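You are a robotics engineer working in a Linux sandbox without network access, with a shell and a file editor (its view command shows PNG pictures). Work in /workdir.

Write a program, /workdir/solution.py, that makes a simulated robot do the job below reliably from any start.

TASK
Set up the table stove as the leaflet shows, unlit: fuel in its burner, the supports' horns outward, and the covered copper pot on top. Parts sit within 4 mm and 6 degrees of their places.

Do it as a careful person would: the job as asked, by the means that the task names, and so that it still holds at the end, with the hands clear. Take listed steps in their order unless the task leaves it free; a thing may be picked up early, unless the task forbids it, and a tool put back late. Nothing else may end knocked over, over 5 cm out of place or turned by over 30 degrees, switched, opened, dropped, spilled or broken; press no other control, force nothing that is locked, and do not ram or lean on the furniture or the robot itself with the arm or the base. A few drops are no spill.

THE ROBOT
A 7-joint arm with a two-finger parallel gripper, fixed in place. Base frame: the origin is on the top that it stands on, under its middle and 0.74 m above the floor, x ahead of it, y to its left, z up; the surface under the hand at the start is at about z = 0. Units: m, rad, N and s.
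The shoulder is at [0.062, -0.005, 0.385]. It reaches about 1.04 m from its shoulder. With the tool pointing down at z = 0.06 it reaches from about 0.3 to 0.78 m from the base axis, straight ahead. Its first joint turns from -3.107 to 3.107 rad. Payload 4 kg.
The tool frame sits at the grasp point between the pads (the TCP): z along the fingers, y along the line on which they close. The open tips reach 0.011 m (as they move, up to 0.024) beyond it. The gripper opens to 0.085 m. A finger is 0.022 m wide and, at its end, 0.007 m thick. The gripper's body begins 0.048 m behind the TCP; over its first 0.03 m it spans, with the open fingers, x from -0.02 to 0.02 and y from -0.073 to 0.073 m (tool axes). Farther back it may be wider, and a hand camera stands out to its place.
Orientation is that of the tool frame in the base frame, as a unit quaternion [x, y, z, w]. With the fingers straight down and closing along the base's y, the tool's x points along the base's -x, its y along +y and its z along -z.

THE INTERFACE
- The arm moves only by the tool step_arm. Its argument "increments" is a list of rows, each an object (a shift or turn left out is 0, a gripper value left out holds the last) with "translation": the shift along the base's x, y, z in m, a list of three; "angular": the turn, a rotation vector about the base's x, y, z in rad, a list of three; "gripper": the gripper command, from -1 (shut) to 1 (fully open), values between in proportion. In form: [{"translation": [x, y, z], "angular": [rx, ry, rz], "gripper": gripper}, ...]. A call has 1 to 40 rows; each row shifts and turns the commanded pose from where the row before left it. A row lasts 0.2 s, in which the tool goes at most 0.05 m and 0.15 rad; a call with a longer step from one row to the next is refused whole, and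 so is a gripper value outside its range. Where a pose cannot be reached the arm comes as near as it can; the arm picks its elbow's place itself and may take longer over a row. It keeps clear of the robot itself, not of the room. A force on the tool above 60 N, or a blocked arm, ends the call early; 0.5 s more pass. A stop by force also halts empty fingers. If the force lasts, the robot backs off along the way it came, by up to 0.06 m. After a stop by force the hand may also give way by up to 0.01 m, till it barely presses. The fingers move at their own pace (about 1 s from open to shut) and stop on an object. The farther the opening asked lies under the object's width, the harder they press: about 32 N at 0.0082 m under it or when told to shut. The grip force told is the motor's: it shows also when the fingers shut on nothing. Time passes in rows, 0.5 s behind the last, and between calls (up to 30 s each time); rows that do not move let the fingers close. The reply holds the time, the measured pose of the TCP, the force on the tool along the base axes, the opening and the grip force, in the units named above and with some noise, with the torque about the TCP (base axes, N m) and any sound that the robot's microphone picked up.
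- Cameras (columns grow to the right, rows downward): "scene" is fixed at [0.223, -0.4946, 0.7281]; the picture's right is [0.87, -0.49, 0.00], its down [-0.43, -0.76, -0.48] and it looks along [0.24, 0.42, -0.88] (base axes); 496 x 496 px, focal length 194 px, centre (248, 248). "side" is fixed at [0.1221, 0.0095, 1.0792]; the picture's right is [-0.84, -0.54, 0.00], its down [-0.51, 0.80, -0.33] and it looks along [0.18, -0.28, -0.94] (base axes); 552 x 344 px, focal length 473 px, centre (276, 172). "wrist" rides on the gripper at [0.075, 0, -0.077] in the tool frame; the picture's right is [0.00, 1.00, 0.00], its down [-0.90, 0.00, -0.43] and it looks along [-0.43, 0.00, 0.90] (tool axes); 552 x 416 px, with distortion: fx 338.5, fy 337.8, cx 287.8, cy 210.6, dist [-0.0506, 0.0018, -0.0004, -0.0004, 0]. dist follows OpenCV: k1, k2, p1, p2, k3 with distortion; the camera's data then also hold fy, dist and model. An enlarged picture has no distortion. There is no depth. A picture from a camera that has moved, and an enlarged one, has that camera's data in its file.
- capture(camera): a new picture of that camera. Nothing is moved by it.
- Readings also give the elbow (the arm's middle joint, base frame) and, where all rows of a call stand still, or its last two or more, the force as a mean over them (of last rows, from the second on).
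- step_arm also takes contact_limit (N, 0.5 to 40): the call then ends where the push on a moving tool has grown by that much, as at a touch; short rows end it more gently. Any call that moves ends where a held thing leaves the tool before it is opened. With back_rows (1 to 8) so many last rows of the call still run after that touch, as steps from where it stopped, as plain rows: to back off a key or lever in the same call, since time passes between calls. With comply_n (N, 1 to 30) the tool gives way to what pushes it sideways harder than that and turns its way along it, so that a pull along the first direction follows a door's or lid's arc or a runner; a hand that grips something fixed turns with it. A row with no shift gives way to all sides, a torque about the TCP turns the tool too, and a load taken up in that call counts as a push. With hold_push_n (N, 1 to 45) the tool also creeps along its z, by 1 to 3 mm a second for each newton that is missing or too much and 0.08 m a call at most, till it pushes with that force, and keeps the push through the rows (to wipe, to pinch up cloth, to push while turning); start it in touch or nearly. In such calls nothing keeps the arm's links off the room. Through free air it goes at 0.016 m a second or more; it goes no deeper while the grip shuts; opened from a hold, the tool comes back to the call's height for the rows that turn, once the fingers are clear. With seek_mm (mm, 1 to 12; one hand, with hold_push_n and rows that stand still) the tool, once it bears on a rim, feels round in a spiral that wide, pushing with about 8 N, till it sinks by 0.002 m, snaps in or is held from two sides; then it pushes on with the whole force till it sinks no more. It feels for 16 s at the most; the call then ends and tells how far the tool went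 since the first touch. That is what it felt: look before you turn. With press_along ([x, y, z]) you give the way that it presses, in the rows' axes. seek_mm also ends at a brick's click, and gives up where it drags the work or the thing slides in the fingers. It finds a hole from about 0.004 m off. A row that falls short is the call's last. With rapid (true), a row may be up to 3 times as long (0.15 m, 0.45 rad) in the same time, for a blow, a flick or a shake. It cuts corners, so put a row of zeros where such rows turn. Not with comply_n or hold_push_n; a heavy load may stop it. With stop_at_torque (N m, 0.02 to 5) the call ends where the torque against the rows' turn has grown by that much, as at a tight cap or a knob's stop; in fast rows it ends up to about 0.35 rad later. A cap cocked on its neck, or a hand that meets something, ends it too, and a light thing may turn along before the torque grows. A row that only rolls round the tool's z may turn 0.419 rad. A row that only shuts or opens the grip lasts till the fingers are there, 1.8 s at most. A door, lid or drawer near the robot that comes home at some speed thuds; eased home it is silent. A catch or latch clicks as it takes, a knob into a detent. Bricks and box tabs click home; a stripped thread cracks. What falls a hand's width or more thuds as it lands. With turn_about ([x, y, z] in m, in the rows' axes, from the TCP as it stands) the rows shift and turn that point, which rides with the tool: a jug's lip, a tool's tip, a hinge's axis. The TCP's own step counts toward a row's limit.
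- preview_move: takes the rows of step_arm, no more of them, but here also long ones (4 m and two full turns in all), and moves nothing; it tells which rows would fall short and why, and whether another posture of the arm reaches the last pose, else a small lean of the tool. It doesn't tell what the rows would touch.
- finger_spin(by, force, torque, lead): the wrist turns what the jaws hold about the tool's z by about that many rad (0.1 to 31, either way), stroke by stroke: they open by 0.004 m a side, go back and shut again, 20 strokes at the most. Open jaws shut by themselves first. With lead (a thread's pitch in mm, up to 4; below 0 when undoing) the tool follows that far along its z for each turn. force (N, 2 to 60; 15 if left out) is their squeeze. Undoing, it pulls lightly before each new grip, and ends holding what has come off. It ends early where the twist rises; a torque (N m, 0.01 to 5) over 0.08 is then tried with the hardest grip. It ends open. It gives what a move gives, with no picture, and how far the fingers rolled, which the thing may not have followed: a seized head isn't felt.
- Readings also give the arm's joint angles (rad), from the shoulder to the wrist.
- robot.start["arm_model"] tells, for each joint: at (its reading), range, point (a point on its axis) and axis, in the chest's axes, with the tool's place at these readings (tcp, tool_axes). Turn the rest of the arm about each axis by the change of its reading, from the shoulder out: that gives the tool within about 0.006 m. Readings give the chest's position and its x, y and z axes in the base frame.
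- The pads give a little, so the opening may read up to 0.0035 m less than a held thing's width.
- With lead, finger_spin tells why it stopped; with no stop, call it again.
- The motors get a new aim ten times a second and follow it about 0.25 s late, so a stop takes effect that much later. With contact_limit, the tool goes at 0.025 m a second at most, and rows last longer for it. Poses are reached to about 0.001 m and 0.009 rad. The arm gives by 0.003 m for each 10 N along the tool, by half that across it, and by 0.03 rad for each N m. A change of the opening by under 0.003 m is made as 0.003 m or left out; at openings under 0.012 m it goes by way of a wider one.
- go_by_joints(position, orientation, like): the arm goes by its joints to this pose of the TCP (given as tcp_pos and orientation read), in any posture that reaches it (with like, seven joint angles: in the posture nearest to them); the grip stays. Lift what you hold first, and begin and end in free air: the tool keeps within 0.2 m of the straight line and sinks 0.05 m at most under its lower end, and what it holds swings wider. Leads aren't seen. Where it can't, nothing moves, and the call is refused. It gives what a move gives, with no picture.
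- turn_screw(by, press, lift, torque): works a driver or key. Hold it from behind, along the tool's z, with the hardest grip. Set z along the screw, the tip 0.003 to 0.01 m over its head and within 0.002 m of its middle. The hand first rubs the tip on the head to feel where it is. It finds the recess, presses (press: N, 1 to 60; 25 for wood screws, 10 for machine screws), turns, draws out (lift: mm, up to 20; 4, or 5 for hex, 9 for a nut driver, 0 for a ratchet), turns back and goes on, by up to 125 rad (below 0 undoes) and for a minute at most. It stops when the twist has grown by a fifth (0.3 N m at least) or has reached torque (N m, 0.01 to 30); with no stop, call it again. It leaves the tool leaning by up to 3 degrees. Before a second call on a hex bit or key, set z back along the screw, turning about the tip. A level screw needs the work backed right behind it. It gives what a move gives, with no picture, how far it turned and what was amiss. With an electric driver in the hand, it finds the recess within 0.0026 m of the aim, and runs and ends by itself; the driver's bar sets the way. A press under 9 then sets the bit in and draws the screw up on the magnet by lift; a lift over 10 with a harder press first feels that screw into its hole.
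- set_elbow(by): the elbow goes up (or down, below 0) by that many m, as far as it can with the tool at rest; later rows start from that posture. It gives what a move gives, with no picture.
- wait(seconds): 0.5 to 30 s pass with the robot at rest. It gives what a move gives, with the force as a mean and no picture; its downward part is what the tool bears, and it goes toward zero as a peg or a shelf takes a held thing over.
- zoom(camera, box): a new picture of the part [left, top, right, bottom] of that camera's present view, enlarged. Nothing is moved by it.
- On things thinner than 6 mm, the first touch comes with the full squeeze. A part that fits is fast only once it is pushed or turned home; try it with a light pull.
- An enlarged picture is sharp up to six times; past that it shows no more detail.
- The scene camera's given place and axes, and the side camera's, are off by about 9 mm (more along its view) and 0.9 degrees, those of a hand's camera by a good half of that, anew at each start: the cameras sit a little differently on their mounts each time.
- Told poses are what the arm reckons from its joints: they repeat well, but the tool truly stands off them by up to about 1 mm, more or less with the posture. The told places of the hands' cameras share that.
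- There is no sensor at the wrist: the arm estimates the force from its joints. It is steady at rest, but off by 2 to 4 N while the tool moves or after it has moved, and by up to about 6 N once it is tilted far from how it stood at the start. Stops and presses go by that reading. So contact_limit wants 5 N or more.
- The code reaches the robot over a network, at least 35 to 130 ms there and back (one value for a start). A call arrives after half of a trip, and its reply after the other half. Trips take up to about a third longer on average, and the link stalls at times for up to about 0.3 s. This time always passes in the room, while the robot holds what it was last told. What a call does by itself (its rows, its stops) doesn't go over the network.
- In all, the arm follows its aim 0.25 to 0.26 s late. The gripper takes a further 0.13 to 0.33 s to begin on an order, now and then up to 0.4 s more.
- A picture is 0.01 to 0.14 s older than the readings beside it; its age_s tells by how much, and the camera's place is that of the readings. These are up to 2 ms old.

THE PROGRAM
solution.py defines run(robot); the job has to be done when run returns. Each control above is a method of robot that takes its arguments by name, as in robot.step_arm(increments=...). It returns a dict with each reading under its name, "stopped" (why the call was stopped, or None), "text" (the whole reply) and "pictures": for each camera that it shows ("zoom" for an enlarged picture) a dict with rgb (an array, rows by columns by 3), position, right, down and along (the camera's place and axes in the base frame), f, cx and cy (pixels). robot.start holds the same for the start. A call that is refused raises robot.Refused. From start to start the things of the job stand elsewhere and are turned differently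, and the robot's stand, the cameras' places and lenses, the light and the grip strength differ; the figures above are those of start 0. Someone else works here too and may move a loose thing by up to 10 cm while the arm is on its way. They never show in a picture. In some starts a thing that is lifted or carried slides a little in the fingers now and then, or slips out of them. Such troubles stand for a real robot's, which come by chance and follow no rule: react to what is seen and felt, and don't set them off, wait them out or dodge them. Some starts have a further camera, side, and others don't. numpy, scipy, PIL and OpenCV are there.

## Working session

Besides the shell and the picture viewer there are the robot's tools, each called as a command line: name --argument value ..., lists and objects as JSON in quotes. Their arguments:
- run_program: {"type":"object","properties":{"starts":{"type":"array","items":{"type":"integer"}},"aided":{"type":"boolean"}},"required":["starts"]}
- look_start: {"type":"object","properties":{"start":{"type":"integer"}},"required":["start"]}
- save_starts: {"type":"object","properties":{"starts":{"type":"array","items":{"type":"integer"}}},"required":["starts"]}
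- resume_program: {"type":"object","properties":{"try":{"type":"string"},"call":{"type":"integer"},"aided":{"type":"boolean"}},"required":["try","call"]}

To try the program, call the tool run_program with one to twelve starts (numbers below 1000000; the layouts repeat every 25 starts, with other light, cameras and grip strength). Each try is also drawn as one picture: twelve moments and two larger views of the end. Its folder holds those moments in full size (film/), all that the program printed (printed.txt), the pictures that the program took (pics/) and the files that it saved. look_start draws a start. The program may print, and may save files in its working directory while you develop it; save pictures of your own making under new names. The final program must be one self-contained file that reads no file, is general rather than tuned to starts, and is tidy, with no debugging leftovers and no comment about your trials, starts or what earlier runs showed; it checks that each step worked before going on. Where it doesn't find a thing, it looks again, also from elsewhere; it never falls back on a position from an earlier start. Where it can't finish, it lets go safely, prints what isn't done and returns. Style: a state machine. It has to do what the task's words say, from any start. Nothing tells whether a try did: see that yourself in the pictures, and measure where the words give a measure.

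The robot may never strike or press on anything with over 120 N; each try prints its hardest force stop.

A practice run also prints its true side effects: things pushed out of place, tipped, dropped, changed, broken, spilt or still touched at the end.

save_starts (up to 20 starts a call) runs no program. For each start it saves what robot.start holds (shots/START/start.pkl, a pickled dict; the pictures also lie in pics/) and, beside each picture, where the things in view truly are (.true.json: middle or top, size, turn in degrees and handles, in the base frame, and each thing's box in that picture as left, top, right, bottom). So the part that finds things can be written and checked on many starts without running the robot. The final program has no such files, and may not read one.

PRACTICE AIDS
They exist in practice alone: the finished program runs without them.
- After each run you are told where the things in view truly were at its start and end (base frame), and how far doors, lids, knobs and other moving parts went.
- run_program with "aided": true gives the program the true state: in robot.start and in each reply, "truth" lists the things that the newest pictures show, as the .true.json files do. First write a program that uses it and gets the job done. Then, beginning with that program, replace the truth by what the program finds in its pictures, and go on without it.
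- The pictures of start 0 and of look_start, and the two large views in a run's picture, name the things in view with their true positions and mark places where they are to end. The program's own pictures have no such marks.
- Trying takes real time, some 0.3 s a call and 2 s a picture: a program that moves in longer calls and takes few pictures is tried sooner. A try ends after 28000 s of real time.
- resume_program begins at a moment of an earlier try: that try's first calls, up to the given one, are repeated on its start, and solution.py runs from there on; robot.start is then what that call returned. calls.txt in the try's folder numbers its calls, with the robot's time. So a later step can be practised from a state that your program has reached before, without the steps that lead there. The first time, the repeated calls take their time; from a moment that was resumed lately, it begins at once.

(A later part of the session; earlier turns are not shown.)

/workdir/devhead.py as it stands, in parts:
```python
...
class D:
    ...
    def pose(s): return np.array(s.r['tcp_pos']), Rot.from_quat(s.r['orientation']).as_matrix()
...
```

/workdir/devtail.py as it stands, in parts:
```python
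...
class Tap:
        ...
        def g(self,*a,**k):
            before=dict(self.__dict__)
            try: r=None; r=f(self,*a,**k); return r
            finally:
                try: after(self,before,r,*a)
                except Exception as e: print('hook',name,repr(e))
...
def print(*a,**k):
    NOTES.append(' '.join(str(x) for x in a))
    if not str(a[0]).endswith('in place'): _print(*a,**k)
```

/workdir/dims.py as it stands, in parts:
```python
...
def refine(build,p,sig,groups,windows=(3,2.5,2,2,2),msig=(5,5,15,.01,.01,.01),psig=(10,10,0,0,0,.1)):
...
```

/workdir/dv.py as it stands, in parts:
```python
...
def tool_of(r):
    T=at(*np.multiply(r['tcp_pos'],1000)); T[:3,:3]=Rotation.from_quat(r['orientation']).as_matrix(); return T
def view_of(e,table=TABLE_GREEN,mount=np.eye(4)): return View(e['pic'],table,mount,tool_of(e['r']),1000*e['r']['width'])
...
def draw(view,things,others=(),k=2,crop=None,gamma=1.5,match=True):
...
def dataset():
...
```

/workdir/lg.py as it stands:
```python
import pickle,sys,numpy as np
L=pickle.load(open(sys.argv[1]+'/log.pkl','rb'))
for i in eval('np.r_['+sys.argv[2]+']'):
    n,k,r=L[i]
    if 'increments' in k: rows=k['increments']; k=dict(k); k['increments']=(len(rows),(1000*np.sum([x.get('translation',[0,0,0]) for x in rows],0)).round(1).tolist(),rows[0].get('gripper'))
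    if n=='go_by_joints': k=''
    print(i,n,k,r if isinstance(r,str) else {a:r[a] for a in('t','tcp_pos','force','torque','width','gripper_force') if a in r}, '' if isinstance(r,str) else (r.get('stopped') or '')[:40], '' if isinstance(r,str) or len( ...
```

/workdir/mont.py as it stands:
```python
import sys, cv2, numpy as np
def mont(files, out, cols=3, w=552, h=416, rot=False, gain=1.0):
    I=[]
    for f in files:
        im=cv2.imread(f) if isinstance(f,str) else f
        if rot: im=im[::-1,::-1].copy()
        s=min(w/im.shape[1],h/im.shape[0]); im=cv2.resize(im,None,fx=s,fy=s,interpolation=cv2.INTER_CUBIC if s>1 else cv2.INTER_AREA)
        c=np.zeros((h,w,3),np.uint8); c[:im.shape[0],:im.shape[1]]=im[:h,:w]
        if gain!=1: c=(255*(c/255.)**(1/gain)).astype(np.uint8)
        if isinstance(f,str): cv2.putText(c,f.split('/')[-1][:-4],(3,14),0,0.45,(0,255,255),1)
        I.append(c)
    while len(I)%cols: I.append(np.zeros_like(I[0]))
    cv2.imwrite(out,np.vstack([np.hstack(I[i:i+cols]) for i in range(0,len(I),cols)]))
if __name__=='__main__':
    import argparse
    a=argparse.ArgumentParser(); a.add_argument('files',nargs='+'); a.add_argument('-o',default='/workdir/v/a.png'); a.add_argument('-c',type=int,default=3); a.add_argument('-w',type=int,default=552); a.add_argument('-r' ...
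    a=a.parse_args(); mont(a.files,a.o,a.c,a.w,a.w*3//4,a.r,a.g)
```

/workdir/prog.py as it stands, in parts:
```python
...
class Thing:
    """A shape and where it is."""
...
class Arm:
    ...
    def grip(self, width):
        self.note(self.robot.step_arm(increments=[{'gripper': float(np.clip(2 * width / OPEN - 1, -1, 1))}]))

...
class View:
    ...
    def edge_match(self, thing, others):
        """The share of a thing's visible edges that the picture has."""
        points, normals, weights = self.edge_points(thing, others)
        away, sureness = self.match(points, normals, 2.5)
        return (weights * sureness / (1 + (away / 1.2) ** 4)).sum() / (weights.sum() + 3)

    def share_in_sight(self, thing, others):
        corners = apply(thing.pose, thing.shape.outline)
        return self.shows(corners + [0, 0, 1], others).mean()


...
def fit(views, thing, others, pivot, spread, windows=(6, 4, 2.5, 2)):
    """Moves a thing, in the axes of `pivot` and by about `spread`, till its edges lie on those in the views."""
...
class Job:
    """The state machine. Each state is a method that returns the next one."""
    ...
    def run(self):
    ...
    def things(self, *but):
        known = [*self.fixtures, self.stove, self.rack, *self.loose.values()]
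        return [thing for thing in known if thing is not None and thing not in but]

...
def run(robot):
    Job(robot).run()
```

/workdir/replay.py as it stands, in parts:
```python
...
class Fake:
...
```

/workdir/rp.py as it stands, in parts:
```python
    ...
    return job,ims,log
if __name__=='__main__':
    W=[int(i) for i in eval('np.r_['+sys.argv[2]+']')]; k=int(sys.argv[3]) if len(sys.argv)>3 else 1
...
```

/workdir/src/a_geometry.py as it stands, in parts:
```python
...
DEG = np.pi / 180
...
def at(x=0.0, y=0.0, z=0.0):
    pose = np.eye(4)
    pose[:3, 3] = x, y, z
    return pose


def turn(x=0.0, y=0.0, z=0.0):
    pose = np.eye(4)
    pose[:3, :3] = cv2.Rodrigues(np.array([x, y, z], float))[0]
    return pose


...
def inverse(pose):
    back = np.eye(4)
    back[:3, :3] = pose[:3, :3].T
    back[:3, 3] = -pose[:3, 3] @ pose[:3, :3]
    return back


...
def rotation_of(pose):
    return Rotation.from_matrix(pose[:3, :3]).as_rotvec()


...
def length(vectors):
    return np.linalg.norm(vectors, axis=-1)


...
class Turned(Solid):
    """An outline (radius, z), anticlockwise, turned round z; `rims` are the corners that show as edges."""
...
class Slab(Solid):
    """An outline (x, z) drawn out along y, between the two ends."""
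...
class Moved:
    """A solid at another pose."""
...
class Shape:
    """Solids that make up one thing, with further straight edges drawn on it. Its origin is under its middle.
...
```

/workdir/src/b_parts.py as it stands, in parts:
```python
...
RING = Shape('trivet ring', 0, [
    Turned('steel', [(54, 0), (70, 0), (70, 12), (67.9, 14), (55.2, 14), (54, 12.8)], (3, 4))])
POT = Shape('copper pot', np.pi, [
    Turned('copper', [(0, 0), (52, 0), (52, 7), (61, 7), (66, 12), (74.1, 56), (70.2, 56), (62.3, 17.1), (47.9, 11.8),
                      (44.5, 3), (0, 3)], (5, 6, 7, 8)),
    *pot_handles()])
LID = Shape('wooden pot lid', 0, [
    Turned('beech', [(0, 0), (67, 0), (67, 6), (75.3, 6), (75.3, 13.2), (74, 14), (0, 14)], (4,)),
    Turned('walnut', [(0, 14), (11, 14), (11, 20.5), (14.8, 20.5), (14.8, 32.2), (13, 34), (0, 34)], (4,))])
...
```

View /workdir/runs/012_start2/film.png

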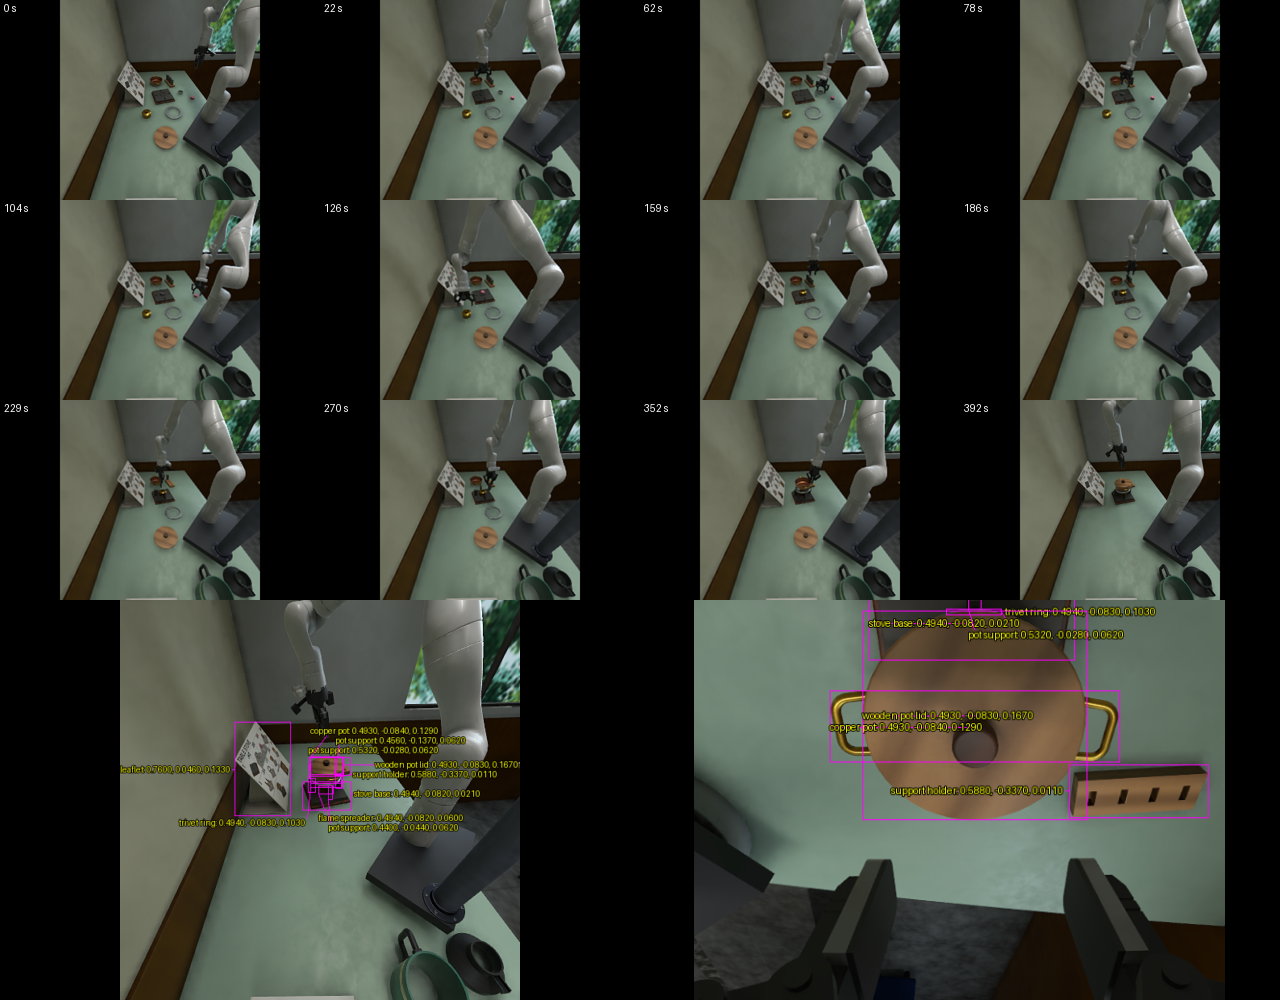

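```bash
cd /workdir && python lg.py runs/012_start2 24:30,41:61 | cut -c1-260; python rp.py runs/012_start2 24,29,34,46,56,197,219,225,231,241,248,255
```

```text
24 capture {'camera': 'wrist'} {}  
25 step_arm {'increments': (1, [-0.4, 1.5, -14.5], None)} {'t': 58.6, 'tcp_pos': [0.3897, -0.2612, 0.0867], 'force': [1.3, -1.5, 0.7], 'torque': [0.19, 0.0, 0.1], 'width': 0.0704, 'gripper_force': 0.1}  
26 step_arm {'increments': (12, [-0.9, 11.7, -53.8], None), 'contact_limit': 10} {'t': 61.5, 'tcp_pos': [0.3878, -0.2489, 0.0325], 'force': [0.8, -0.2, 1.5], 'torque': [0.17, 0.05, 0.12], 'width': 0.0704, 'gripper_force': 0.1}  
27 step_arm {'increments': (1, [0, 0, 0], -1.0)} {'t': 63.6, 'tcp_pos': [0.3877, -0.2489, 0.0325], 'force': [0.4, 0.0, 1.9], 'torque': [0.1, 0.03, 0.07], 'width': 0.0491, 'gripper_force': 26.3}  
28 step_arm {'increments': (4, [0.0, 0.0, 35.0], None)} {'t': 65.0, 'tcp_pos': [0.3875, -0.2489, 0.0685], 'force': [0.4, -0.9, 0.8], 'torque': [0.12, -0.05, 0.01], 'width': 0.0491, 'gripper_force': 26.6}  
29 capture {'camera': 'wrist'} {}  
41 step_arm {'increments': (1, [0, 0, 0], 0.3176470588235294)} {'t': 79.9, 'tcp_pos': [0.4899, -0.1072, 0.1354], 'force': [1.6, -0.5, 2.1], 'torque': [0.17, 0.14, 0.23], 'width': 0.0564, 'gripper_force': 0.0}  
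42 go_by_joints  {'t': 84.9, 'tcp_pos': [0.2631, -0.2578, 0.1318], 'force': [-0.1, -0.2, 1.0], 'torque': [0.18, -0.14, 0.09], 'width': 0.0564, 'gripper_force': 0.1}  
43 go_by_joints  {'t': 85.8, 'tcp_pos': [0.2632, -0.2584, 0.1097], 'force': [2.0, -0.7, -0.3], 'torque': [0.1, 0.18, 0.12], 'width': 0.0564, 'gripper_force': 0.1}  
44 capture {'camera': 'wrist'} {}  
45 step_arm {'increments': (1, [-1.9, 2.4, -14.3], None)} {'t': 86.8, 'tcp_pos': [0.261, -0.2558, 0.0953], 'force': [0.7, 0.5, 0.2], 'torque': [0.07, -0.2, 0.27], 'width': 0.0564, 'gripper_force': 0.0}  
46 step_arm {'increments': (11, [-5.4, 9.7, -53.7], None), 'contact_limit': 10} {'t': 89.5, 'tcp_pos': [0.2558, -0.246, 0.0417], 'force': [0.4, 0.0, 1.6], 'torque': [0.03, -0.11, -0.04], 'width': 0.0564, 'gripper_force': 0.1}  
47 step_arm {'increments': (1, [0, 0, 0], -1.0)} {'t': 91.3, 'tcp_pos': [0.256, -0.2458, 0.0417], 'force': [0.5, -0.5, 2.1], 'torque': [0.31, -0.09, 0.19], 'width': 0.0, 'gripper_force': 21.5}  
48 step_arm {'increments': (1, [0, 0, 0], 0.3176470588235294)} {'t': 92.9, 'tcp_pos': [0.256, -0.2458, 0.0417], 'force': [0.6, -0.5, 2.1], 'torque': [0.31, -0.09, 0.19], 'width': 0.0564, 'gripper_force': 0.1}  
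49 step_arm {'increments': (4, [5.0, -9.0, 48.9], None)} {'t': 94.3, 'tcp_pos': [0.2617, -0.2545, 0.0915], 'force': [1.6, -0.5, 1.2], 'torque': [0.02, -0.01, 0.17], 'width': 0.0564, 'gripper_force': 0.0}  
50 step_arm {'increments': (1, [0, 0, 0], 0.3176470588235294)} {'t': 95.0, 'tcp_pos': [0.2613, -0.2538, 0.0909], 'force': [1.3, -0.7, 0.2], 'torque': [0.17, -0.21, 0.18], 'width': 0.0564, 'gripper_force': 0.0}  
51 go_by_joints  {'t': 97.0, 'tcp_pos': [0.2631, -0.2587, 0.11], 'force': [1.8, 0.6, 2.6], 'torque': [-0.03, 0.08, 0.09], 'width': 0.0564, 'gripper_force': 0.0}  
52 capture {'camera': 'wrist'} {}  
53 go_by_joints  {'t': 98.5, 'tcp_pos': [0.263, -0.2581, 0.1321], 'force': [0.8, -1.9, 3.4], 'torque': [0.19, 0.02, 0.08], 'width': 0.0564, 'gripper_force': 0.0}  
54 go_by_joints  {'t': 99.6, 'tcp_pos': [0.2434, -0.3146, 0.1314], 'force': [-2.3, -1.6, 2.4], 'torque': [0.24, -0.44, 0.14], 'width': 0.0564, 'gripper_force': 0.1}  
55 go_by_joints  {'t': 100.5, 'tcp_pos': [0.2437, -0.3134, 0.11], 'force': [0.3, -1.0, 2.4], 'torque': [0.21, -0.36, 0.14], 'width': 0.0564, 'gripper_force': 0.0}  
56 capture {'camera': 'wrist'} {}  
57 step_arm {'increments': (1, [-0.5, 2.6, -14.6], None)} {'t': 101.4, 'tcp_pos': [0.2427, -0.3109, 0.0949], 'force': [0.8, -1.0, 0.7], 'torque': [0.24, -0.06, 0.2], 'width': 0.0564, 'gripper_force': 0.1}  
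58 step_arm {'increments': (11, [-2.5, 11.2, -53.3], None), 'contact_limit': 10} {'t': 104.2, 'tcp_pos': [0.241, -0.3001, 0.0428], 'force': [1.7, -0.7, 0.2], 'torque': [0.17, 0.13, 0.3], 'width': 0.0564, 'gripper_force': 0.0}  
59 step_arm {'increments': (1, [0, 0, 0], -1.0)} {'t': 106.1, 'tcp_pos': [0.2409, -0.3, 0.0428], 'force': [1.3, -0.9, 0.9], 'torque': [0.19, 0.13, 0.31], 'width': 0.0368, 'gripper_force': 26.8}  
60 step_arm {'increments': (4, [0.0, 0.0, 35.0], None)} {'t': 107.5, 'tcp_pos': [0.2409, -0.3003, 0.0777], 'force': [0.4, 0.4, 2.3], 'torque': [0.05, -0.06, -0.02], 'width': 0.0368, 'gripper_force': 26.4}  
fuel cup: in place
pick: the fingers missed the fuel block
fuel block: in place
flame spreader: in place
pot support: in place
pot support: in place
pot support: in place
pot support: in place
trivet ring: in place
copper pot: in place
wooden pot lid: in place
replay ends: done
```

View /workdir/v/a.png

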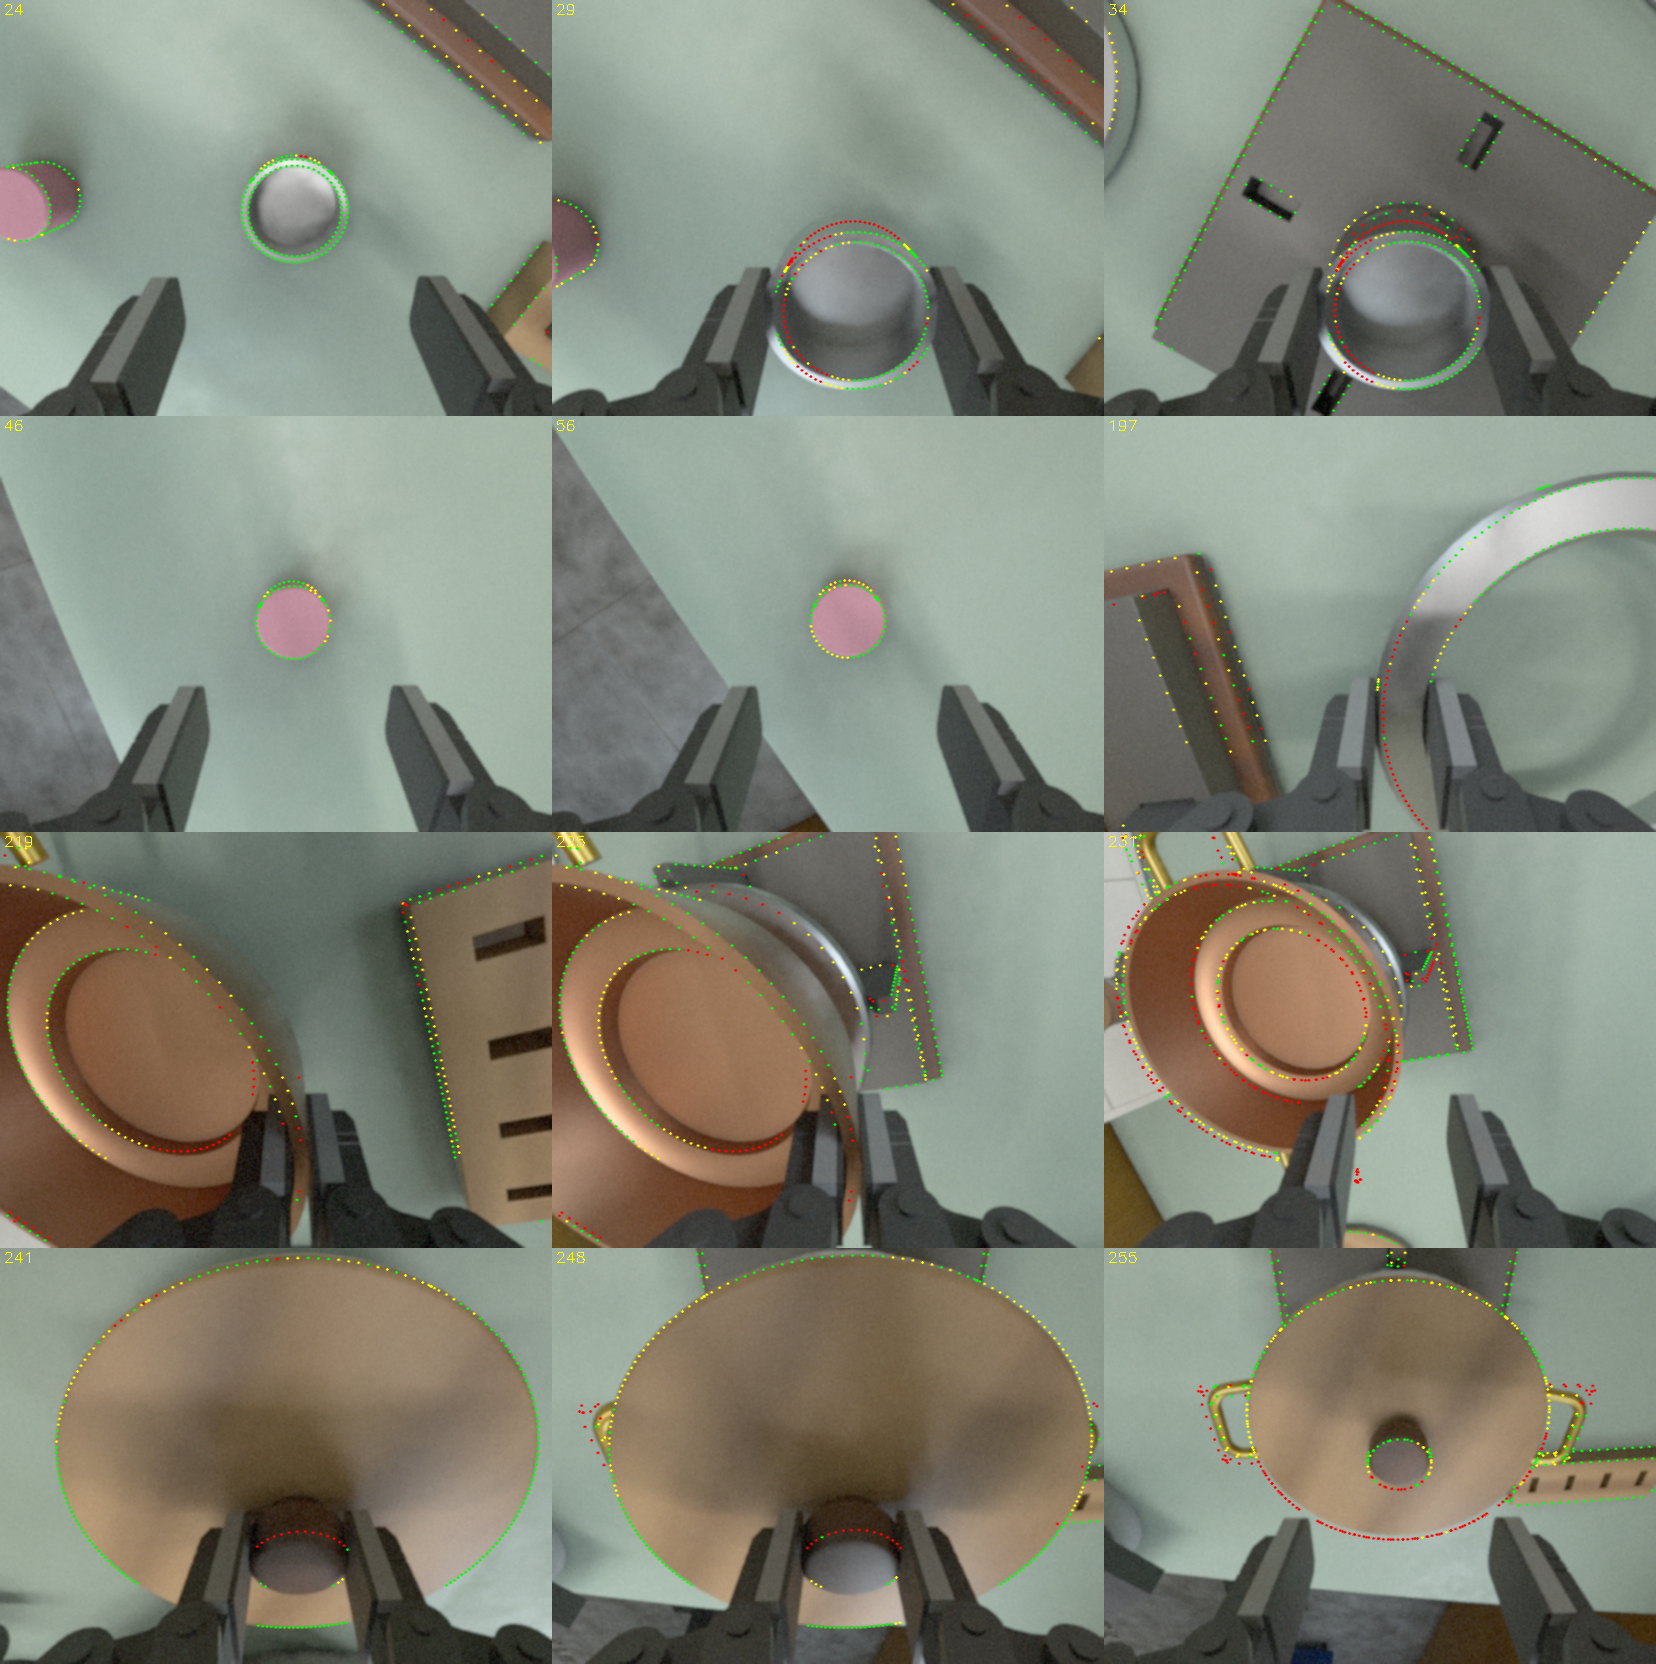

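```bash
cd /workdir && python lg.py runs/012_start2 204:208,216:219,226:230,250:254 | cut -c1-260; cat > t.py <<'E'
from rp import *
import prog
snap={}
old=prog.Job.look
log=pickle.load(open('runs/012_start2/log.pkl','rb'))
F=replay.Fake(log,False)
def look(self):
    v=old(self); snap[F.i]=dict(view=v,things=[Thing(t.shape,t.pose.copy()) for t in self.things()],part=self.part and Thing(self.part.shape,self.part.pose.copy()),hold=self.hold); return v
prog.Job.look=look
j=prog.Job(F)
try: j.run()
except replay.Diverged as e: print(e)
for s in snap.values():
    s['view'].maps={}; s['things']=[(t.shape.name,t.pose) for t in s['things']]; s['part']=s['part'] and (s['part'].shape.name,s['part'].pose)
pickle.dump((snap,j.mount),open('snap12.pkl','wb')); print(list(snap))
E
python t.py | tail -1; python - <<'E'
import pickle,cv2,numpy as np
from mont import mont
L=pickle.load(open('/workdir/runs/012_start2/log.pkl','rb'))
I=[np.ascontiguousarray(L[i][2]['pictures']['wrist']['rgb'][...,::-1]) for i in (29,214,231,236) if 'pictures' in L[i][2] and L[i][0]=='capture']
print([i for i in range(190,257) if L[i][0]=='capture'])
mont(I,'/workdir/v/a.png',2,900,678,gain=1.3)
E
```

```text
204 step_arm {'increments': (1, [0.6, 0.3, -5.3], None)} {'t': 319.2, 'tcp_pos': [0.5538, -0.0684, 0.1412], 'force': [0.4, -1.1, 0.5], 'torque': [0.33, -0.26, 0.1], 'width': 0.0172, 'gripper_force': 26.6}  
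205 step_arm {'increments': (1, [-0.3, -0.1, -3.1], None)} {'t': 319.9, 'tcp_pos': [0.5538, -0.0686, 0.1384], 'force': [0.7, -0.1, 0.9], 'torque': [0.2, -0.07, 0.35], 'width': 0.0172, 'gripper_force': 26.5}  
206 step_arm {'increments': (7, [0.0, 0.0, -18.3], None), 'contact_limit': 9} {'t': 321.9, 'tcp_pos': [0.554, -0.0684, 0.1241], 'force': [-1.5, -1.1, 8.9], 'torque': [0.38, 0.1, 0.21], 'width': 0.0168, 'gripper_force': 26.9}  
207 step_arm {'increments': (1, [0, 0, 0], -0.10588235294117643)} {'t': 323.7, 'tcp_pos': [0.554, -0.0683, 0.1243], 'force': [0.2, -0.6, 2.9], 'torque': [0.26, -0.08, 0.16], 'width': 0.0384, 'gripper_force': 0.1}  
216 step_arm {'increments': (12, [7.5, 6.4, -54.4], None), 'contact_limit': 10} {'t': 337.4, 'tcp_pos': [0.6606, -0.2896, 0.0549], 'force': [1.0, -1.9, 1.7], 'torque': [0.34, -0.06, 0.23], 'width': 0.0304, 'gripper_force': 0.0}  
217 step_arm {'increments': (1, [0, 0, 0], -1.0)} {'t': 338.7, 'tcp_pos': [0.6608, -0.2893, 0.0549], 'force': [1.8, -0.6, 2.4], 'torque': [0.29, -0.16, 0.17], 'width': 0.0052, 'gripper_force': 25.2}  
218 step_arm {'increments': (4, [0.0, 0.0, 35.0], None)} {'t': 340.1, 'tcp_pos': [0.6597, -0.2897, 0.0893], 'force': [0.0, -0.6, -2.3], 'torque': [-0.06, 0.19, 0.05], 'width': 0.0052, 'gripper_force': 24.7}  
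226 step_arm {'increments': (1, [-0.3, -0.3, -4.5], None)} {'t': 351.5, 'tcp_pos': [0.4376, -0.1286, 0.1764], 'force': [0.6, -2.3, -1.7], 'torque': [0.31, 0.16, 0.16], 'width': 0.0052, 'gripper_force': 25.2}  
227 step_arm {'increments': (1, [-0.1, -0.3, -3.3], None)} {'t': 352.3, 'tcp_pos': [0.4378, -0.1291, 0.1731], 'force': [0.4, 0.1, -0.3], 'torque': [-0.01, 0.17, 0.22], 'width': 0.0052, 'gripper_force': 25.5}  
228 step_arm {'increments': (5, [0.0, 0.0, -14.8], None), 'contact_limit': 9} {'t': 353.9, 'tcp_pos': [0.4374, -0.1289, 0.158], 'force': [1.2, 0.1, -1.5], 'torque': [0.05, 0.16, 0.27], 'width': 0.0052, 'gripper_force': 24.7}  
229 step_arm {'increments': (1, [0, 0, 0], -0.2941176470588235)} {'t': 355.2, 'tcp_pos': [0.4379, -0.1293, 0.1582], 'force': [1.8, 0.7, 1.1], 'torque': [-0.11, 0.11, 0.15], 'width': 0.03, 'gripper_force': 0.0}  
250 step_arm {'increments': (1, [0.7, -0.1, -2.9], None)} {'t': 384.4, 'tcp_pos': [0.4962, -0.0797, 0.2059], 'force': [0.5, 0.0, 1.6], 'torque': [0.11, -0.21, 0.11], 'width': 0.0295, 'gripper_force': 26.7}  
251 step_arm {'increments': (1, [-0.9, 0.1, -1.5], None)} {'t': 385.1, 'tcp_pos': [0.4947, -0.0796, 0.2046], 'force': [2.2, -2.0, 1.1], 'torque': [0.38, 0.15, 0.05], 'width': 0.0295, 'gripper_force': 26.6}  
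252 step_arm {'increments': (5, [0.0, 0.0, -13.2], None), 'contact_limit': 9} {'t': 386.7, 'tcp_pos': [0.4954, -0.0799, 0.1922], 'force': [-1.2, -0.1, 1.2], 'torque': [0.06, -0.15, 0.29], 'width': 0.0295, 'gripper_force': 26.9}  
253 step_arm {'increments': (1, [0, 0, 0], 0.3176470588235294)} {'t': 388.1, 'tcp_pos': [0.4955, -0.0799, 0.1911], 'force': [-0.7, -0.1, 0.8], 'torque': [0.24, -0.24, 0.15], 'width': 0.056, 'gripper_force': 0.1}  
[3, 7, 9, 11, 14, 16, 18, 20, 24, 29, 32, 34, 40, 44, 52, 56, 61, 64, 66, 72, 76, 81, 85, 87, 93, 96, 101, 105, 107, 116, 119, 124, 129, 131, 137, 141, 146, 151, 153, 162, 166, 171, 177, 179, 188, 192, 197, 201, 203, 209, 214, 219, 223, 225, 231, 236, 241, 246, 248, 255]
[192, 197, 201, 203, 209, 214, 219, 223, 225, 231, 236, 241, 246, 248, 255]
```

View /workdir/v/a.png

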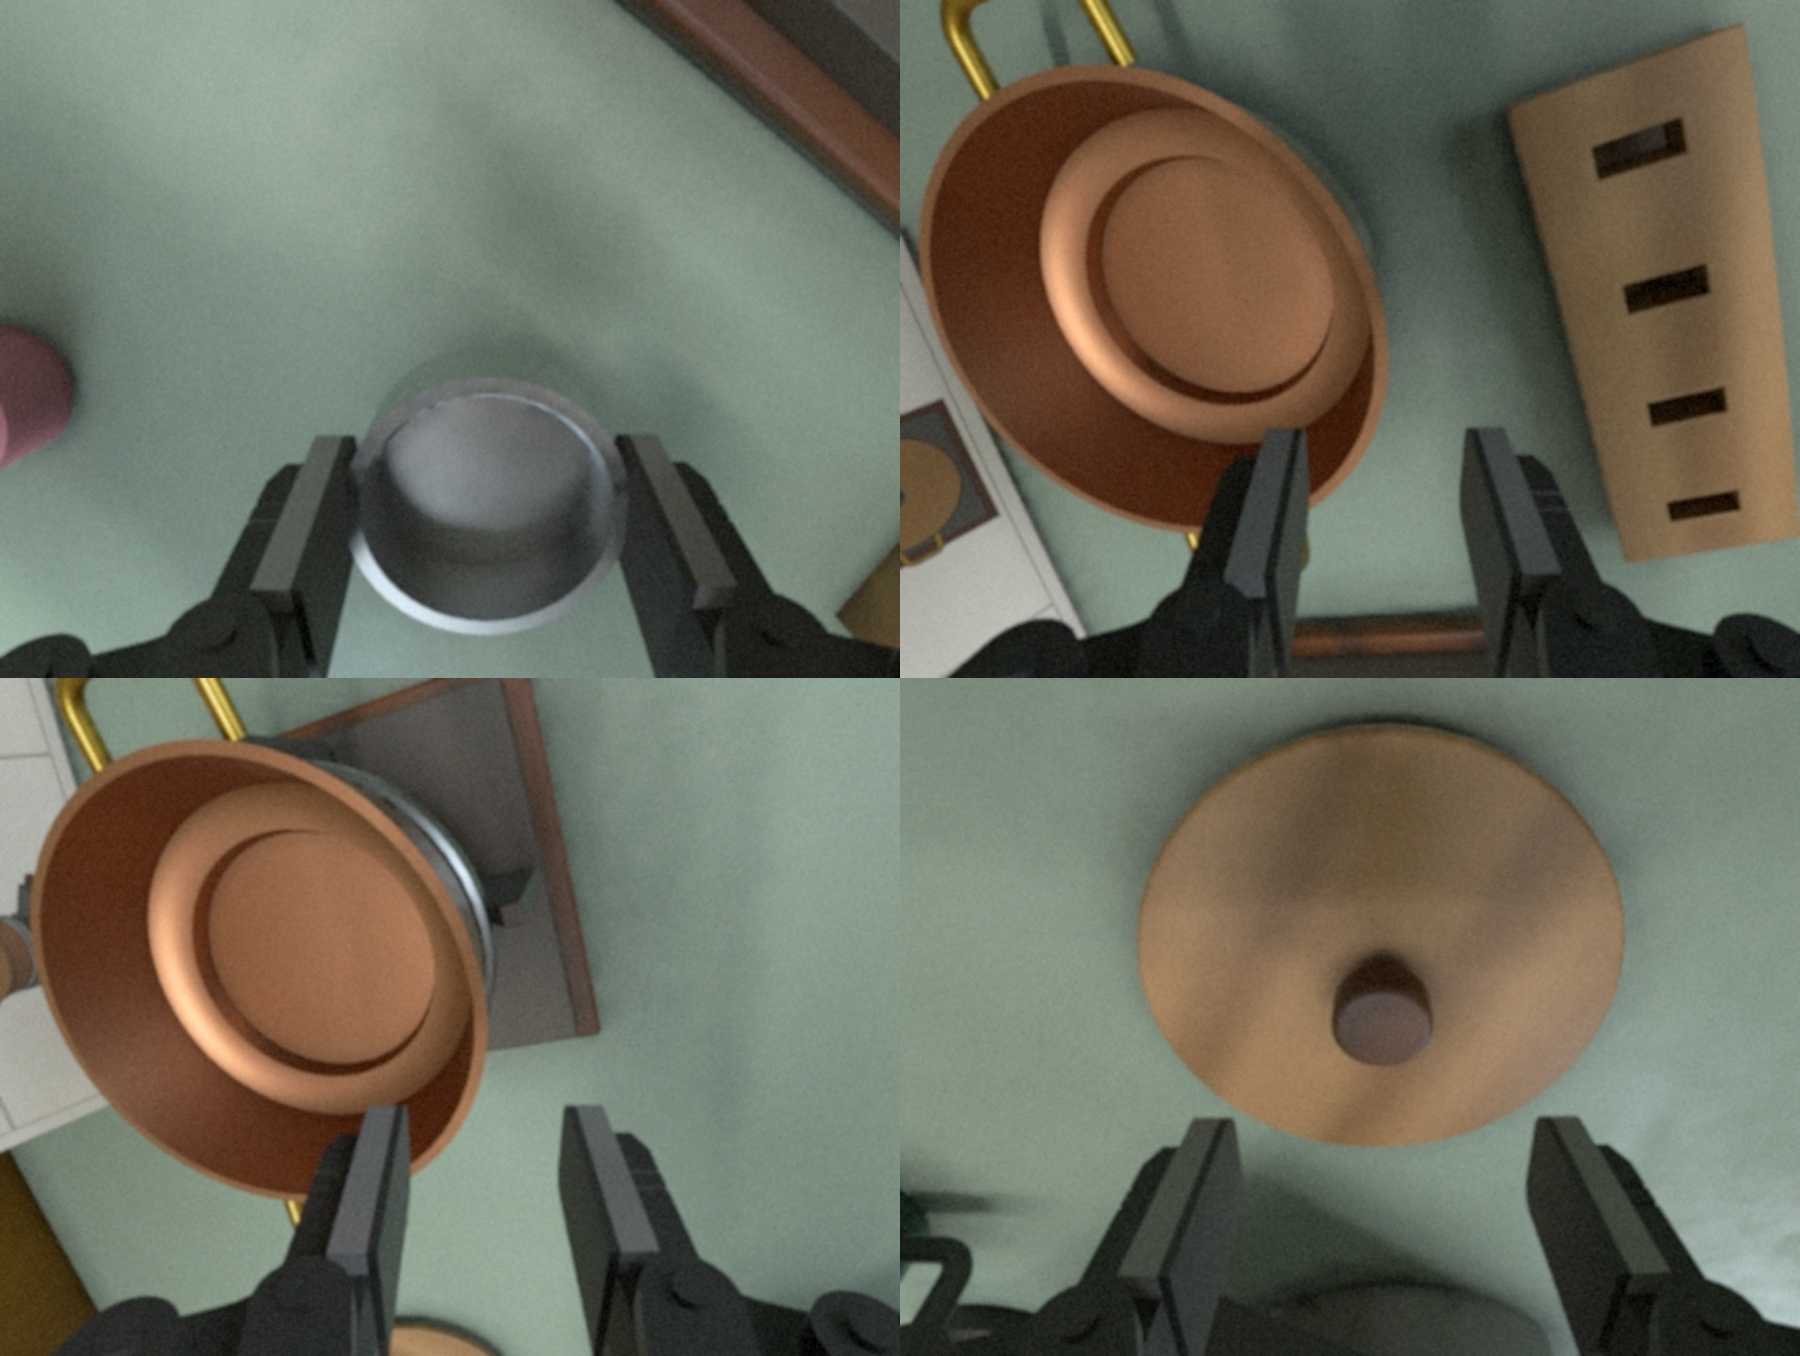

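```bash
cd /workdir && cat > t.py <<'E'
from dv import *
import dims
snap,mount=pickle.load(open('snap12.pkl','rb'))
D=dataset()
def near(v,t): return v.share_in_sight(t,[])>.5 and length(v.eye-t.middle)<420
def groups(shape):
    G=[]
    for s,(V,T) in D.items():
        t=[x for x in T if x.shape is shape]
        if not t: continue
        t=t[0]; U=[v for v in V if near(v,t)]
        U=[v for v in U if any(x.shape is shape and length(x.pose[:3,3]-t.pose[:3,3])<3 for x in v.truth)]
        if U: G.append(dict(views=U,pose=t.pose.copy(),mount=U[0].mount.copy(),others=[],msig=(.3,.3,.5,.001,.001,.001),psig=(2,2,0,0,0,.02)))
    print(len(G),sum(len(g['views']) for g in G)); return G
def one(i,pose,psig): return dict(views=[snap[i]['view']],pose=pose,mount=mount.copy(),others=[],msig=(.3,.3,.5,.001,.001,.001),psig=psig)
def named(i,n): return [p for k,p in snap[i]['things'] if k==n][0]
def pot(p):
    R,Ri,r2,z2,r3,z3,r4,z4,a,b,xo,w,zh=p
    half=[(71,a),(xo-4,b),(xo,b-4)]; inner=[(71,a-w),(xo-w,b-w)]
    o=[(x,-y) for x,y in half]+half[::-1]+inner+[(x,-y) for x,y in inner[::-1]]
    s=Slab('brass',o,(-.5,.5))
    return Shape('p',np.pi,[Turned('copper',[(0,0),(52,0),(52,5),(61,7),(66,12),(R,56),(Ri,56),(r2,z2),(r3,z3),(r4,z4),(0,z4)],(5,6,7,8,9)),*[Moved(s,at(z=zh)@turn(z=k)@turn(x=np.pi/2)) for k in (0,np.pi)]])
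if __name__=='__main__':
    G=groups(POT)
    P=named(219-5,'copper pot')
    G+=[one(214,at(717,-244,0)@turn(z=-38*DEG),(2,2,0,0,0,.02)),one(231,at(493,-84,101)@turn(z=-37*DEG),(2,2,.3,.002,.002,.02))]
    G+=[one(i,snap[i]['view'].tool@inverse(tool_of(dict(tcp_pos=[0.6608,-0.2893,0.0549],orientation=pickle.load(open('runs/012_start2/log.pkl','rb'))[217][2]['orientation'])))@G[-2]['pose'],(2,2,1,.02,.02,.02)) for i in (219,223)]
    p=dims.refine(pot,[74.1,70.2,62.3,17.1,47.9,11.8,47,4,25,23,104,5.5,47],[1,1,2,2,2,2,2,2,2,2,1,1,2],G,windows=(6,5,4,3,2.5,2,2))
    S=pot(p)
    print([round(g['views'][0].edge_match(Thing(S,g['pose']),[]),2) for g in G]); print([g['pose'][:3,3] for g in G[-4:]])
    mont([draw(g['views'][-1],[Thing(S,g['pose'])],k=2,crop=20,gamma=1.6) for g in G[-6:]],'v/a.png',3,660,560)
E
python t.py
```

```text
3 7
[ 74.4   70.68  62.8   16.98  48.16  11.58  46.26   3.76  24.92  22.25 104.26   4.83  45.32] 
+- [0.07 0.07 0.08 0.14 0.06 0.12 0.08 0.16 0.13 0.15 0.14 0.1  0.2 ] med 0.269
[np.float64(0.78), np.float64(0.85), np.float64(0.93), np.float64(0.92), np.float64(0.93), np.float64(0.33), np.float64(0.39)]
[array([ 716.88, -243.98,    0.  ]), array([493.3 , -83.84, 100.78]), array([ 715.35, -244.8 ,   34.33]), array([493.1 , -82.4 , 143.44])]
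```

View /workdir/v/a.png

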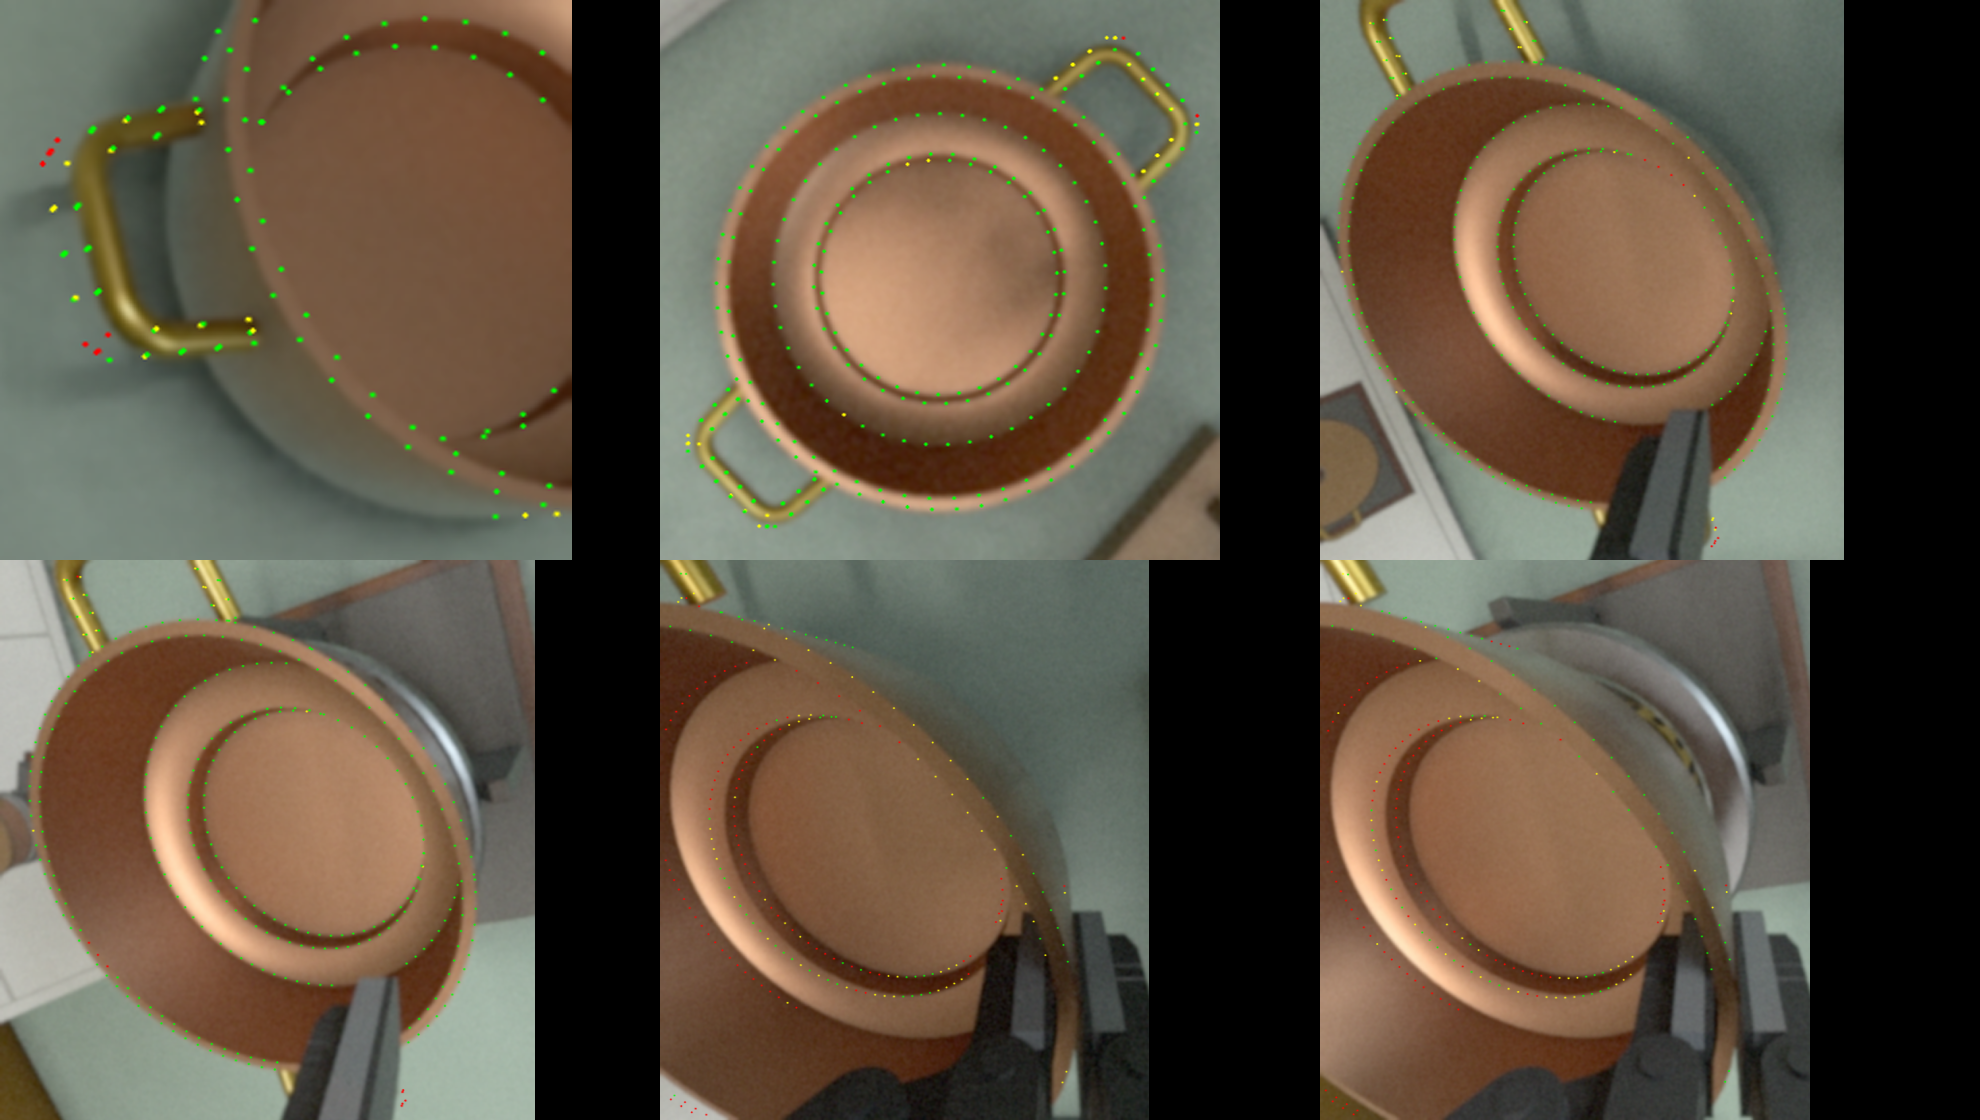

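```bash
cd /workdir && cp t.py t_pot.py && cat > t.py <<'E'
from t_pot import *
L=pickle.load(open('runs/012_start2/log.pkl','rb'))
def six(T): return np.r_[T[:3,3],rotation_of(T)/DEG].round(1).tolist()
S=pot([74.4,70.7,62.8,17,48.2,11.6,46.3,3.8,24.9,22.3,104,5,45.3])
hold=inverse(tool_of(L[217][2]))@at(716.9,-244,0)@turn(z=-38*DEG)
for i in (219,223,225):
    v=snap[i]['view']; grip=v.tool@at(z=14)
    R=[]
    for sag in (-.08,-.04,0,.04,.08):
        t=fit([v],Thing(S,grip@turn(x=sag)@inverse(grip)@v.tool@hold),[],grip,[1,1,1,.03,.03,.02],(12,8,5,3,2)); R.append((round(v.edge_match(t,[]),2),six(inverse(grip)@t.pose@inverse(v.tool@hold)@grip)))
    print(i,max(R),[r[0] for r in R])
print(six(hold))
def lid(p):
    R,z1,r,z2,r2,z3=p
    return Shape('l',0,[Turned('beech',[(0,0),(67,0),(67,7),(R,7),(R,z1),(74,14.5),(0,14.5)],(4,)),Turned('walnut',[(0,14.5),(11,14.5),(11,20),(r2,z3),(r,z2),(13,34),(0,34)],(4,))])
G=groups(LID); hold=inverse(tool_of(L[239][2]))@at(221,237,0)
G+=[one(236,at(221,237,0),(2,2,0,0,0,0)),one(255,at(493,-83,150),(2,2,.3,.002,.002,0))]+[one(i,snap[i]['view'].tool@hold,(1,1,.5,.01,.01,0)) for i in (241,246)]
p=dims.refine(lid,[75.3,13.2,14.8,32.2,14.8,20.5],[1,1,1,1,1,.01],G,windows=(5,4,3,2.5,2,2)); S=lid(p)
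print([round(g['views'][0].edge_match(Thing(S,g['pose']),[]),2) for g in G])
I=[draw(g['views'][-1],[Thing(S,g['pose'])],k=2,crop=20,gamma=1.6) for g in G[-4:-1]]
def ring(p):
    R,z1,r1,r2,Ri,z2=p
    return Shape('r',0,[Turned('steel',[(Ri,0),(R,0),(R,z1),(r1,14),(r2,14),(Ri,z2)],(2,3,4))])
G=groups(RING); hold=inverse(tool_of(L[195][2]))@at(296,27,0)
G+=[one(192,at(296,27,0),(2,2,0,0,0,0)),one(209,at(494,-83,96.3),(2,2,.3,.002,.002,0))]+[one(i,snap[i]['view'].tool@snap[209-6]['hold'],(1,1,.5,.01,.01,0)) for i in (197,203)]
p=dims.refine(ring,[70,12,67.9,55.2,54,12.8],[.3,1,1,1,.3,.01],G,windows=(4,3,2.5,2,2)); S=ring(p)
print([round(g['views'][0].edge_match(Thing(S,g['pose']),[]),2) for g in G])
I+=[draw(g['views'][-1],[Thing(S,g['pose'])],k=2,crop=20,gamma=1.6) for g in G[-4:-1]]
mont(I,'v/a.png',3,660,600)
E
python t.py
```

```text
219 (np.float64(0.93), [-0.1, 1.3, -0.2, -1.6, -0.1, -0.3]) [np.float64(0.36), np.float64(0.92), np.float64(0.93), np.float64(0.4), np.float64(0.34)]
223 (np.float64(0.92), [-0.3, 0.8, 0.2, -1.7, -0.1, -0.1]) [np.float64(0.39), np.float64(0.92), np.float64(0.92), np.float64(0.44), np.float64(0.36)]
225 (np.float64(0.94), [-0.3, 1.2, -0.2, -1.8, -0.3, -0.0]) [np.float64(0.42), np.float64(0.94), np.float64(0.42), np.float64(0.47), np.float64(0.33)]
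[0.2, -60.9, 67.2, 168.4, -19.4, 1.3]
1 3
[75.11 13.9  14.4  32.83 15.15 20.5 ] 
+- [0.07 0.25 0.08 0.27 0.25 0.01] med 0.429
[np.float64(0.88), np.float64(0.82), np.float64(0.78), np.float64(0.52), np.float64(0.41)]
3 7
[69.89 11.56 67.95 55.24 54.   12.8 ] 
+- [0.06 0.08 0.06 0.05 0.3  0.01] med 0.287
[np.float64(0.84), np.float64(0.88), np.float64(0.79), np.float64(0.8), np.float64(0.87), np.float64(0.87), np.float64(0.81)]
```

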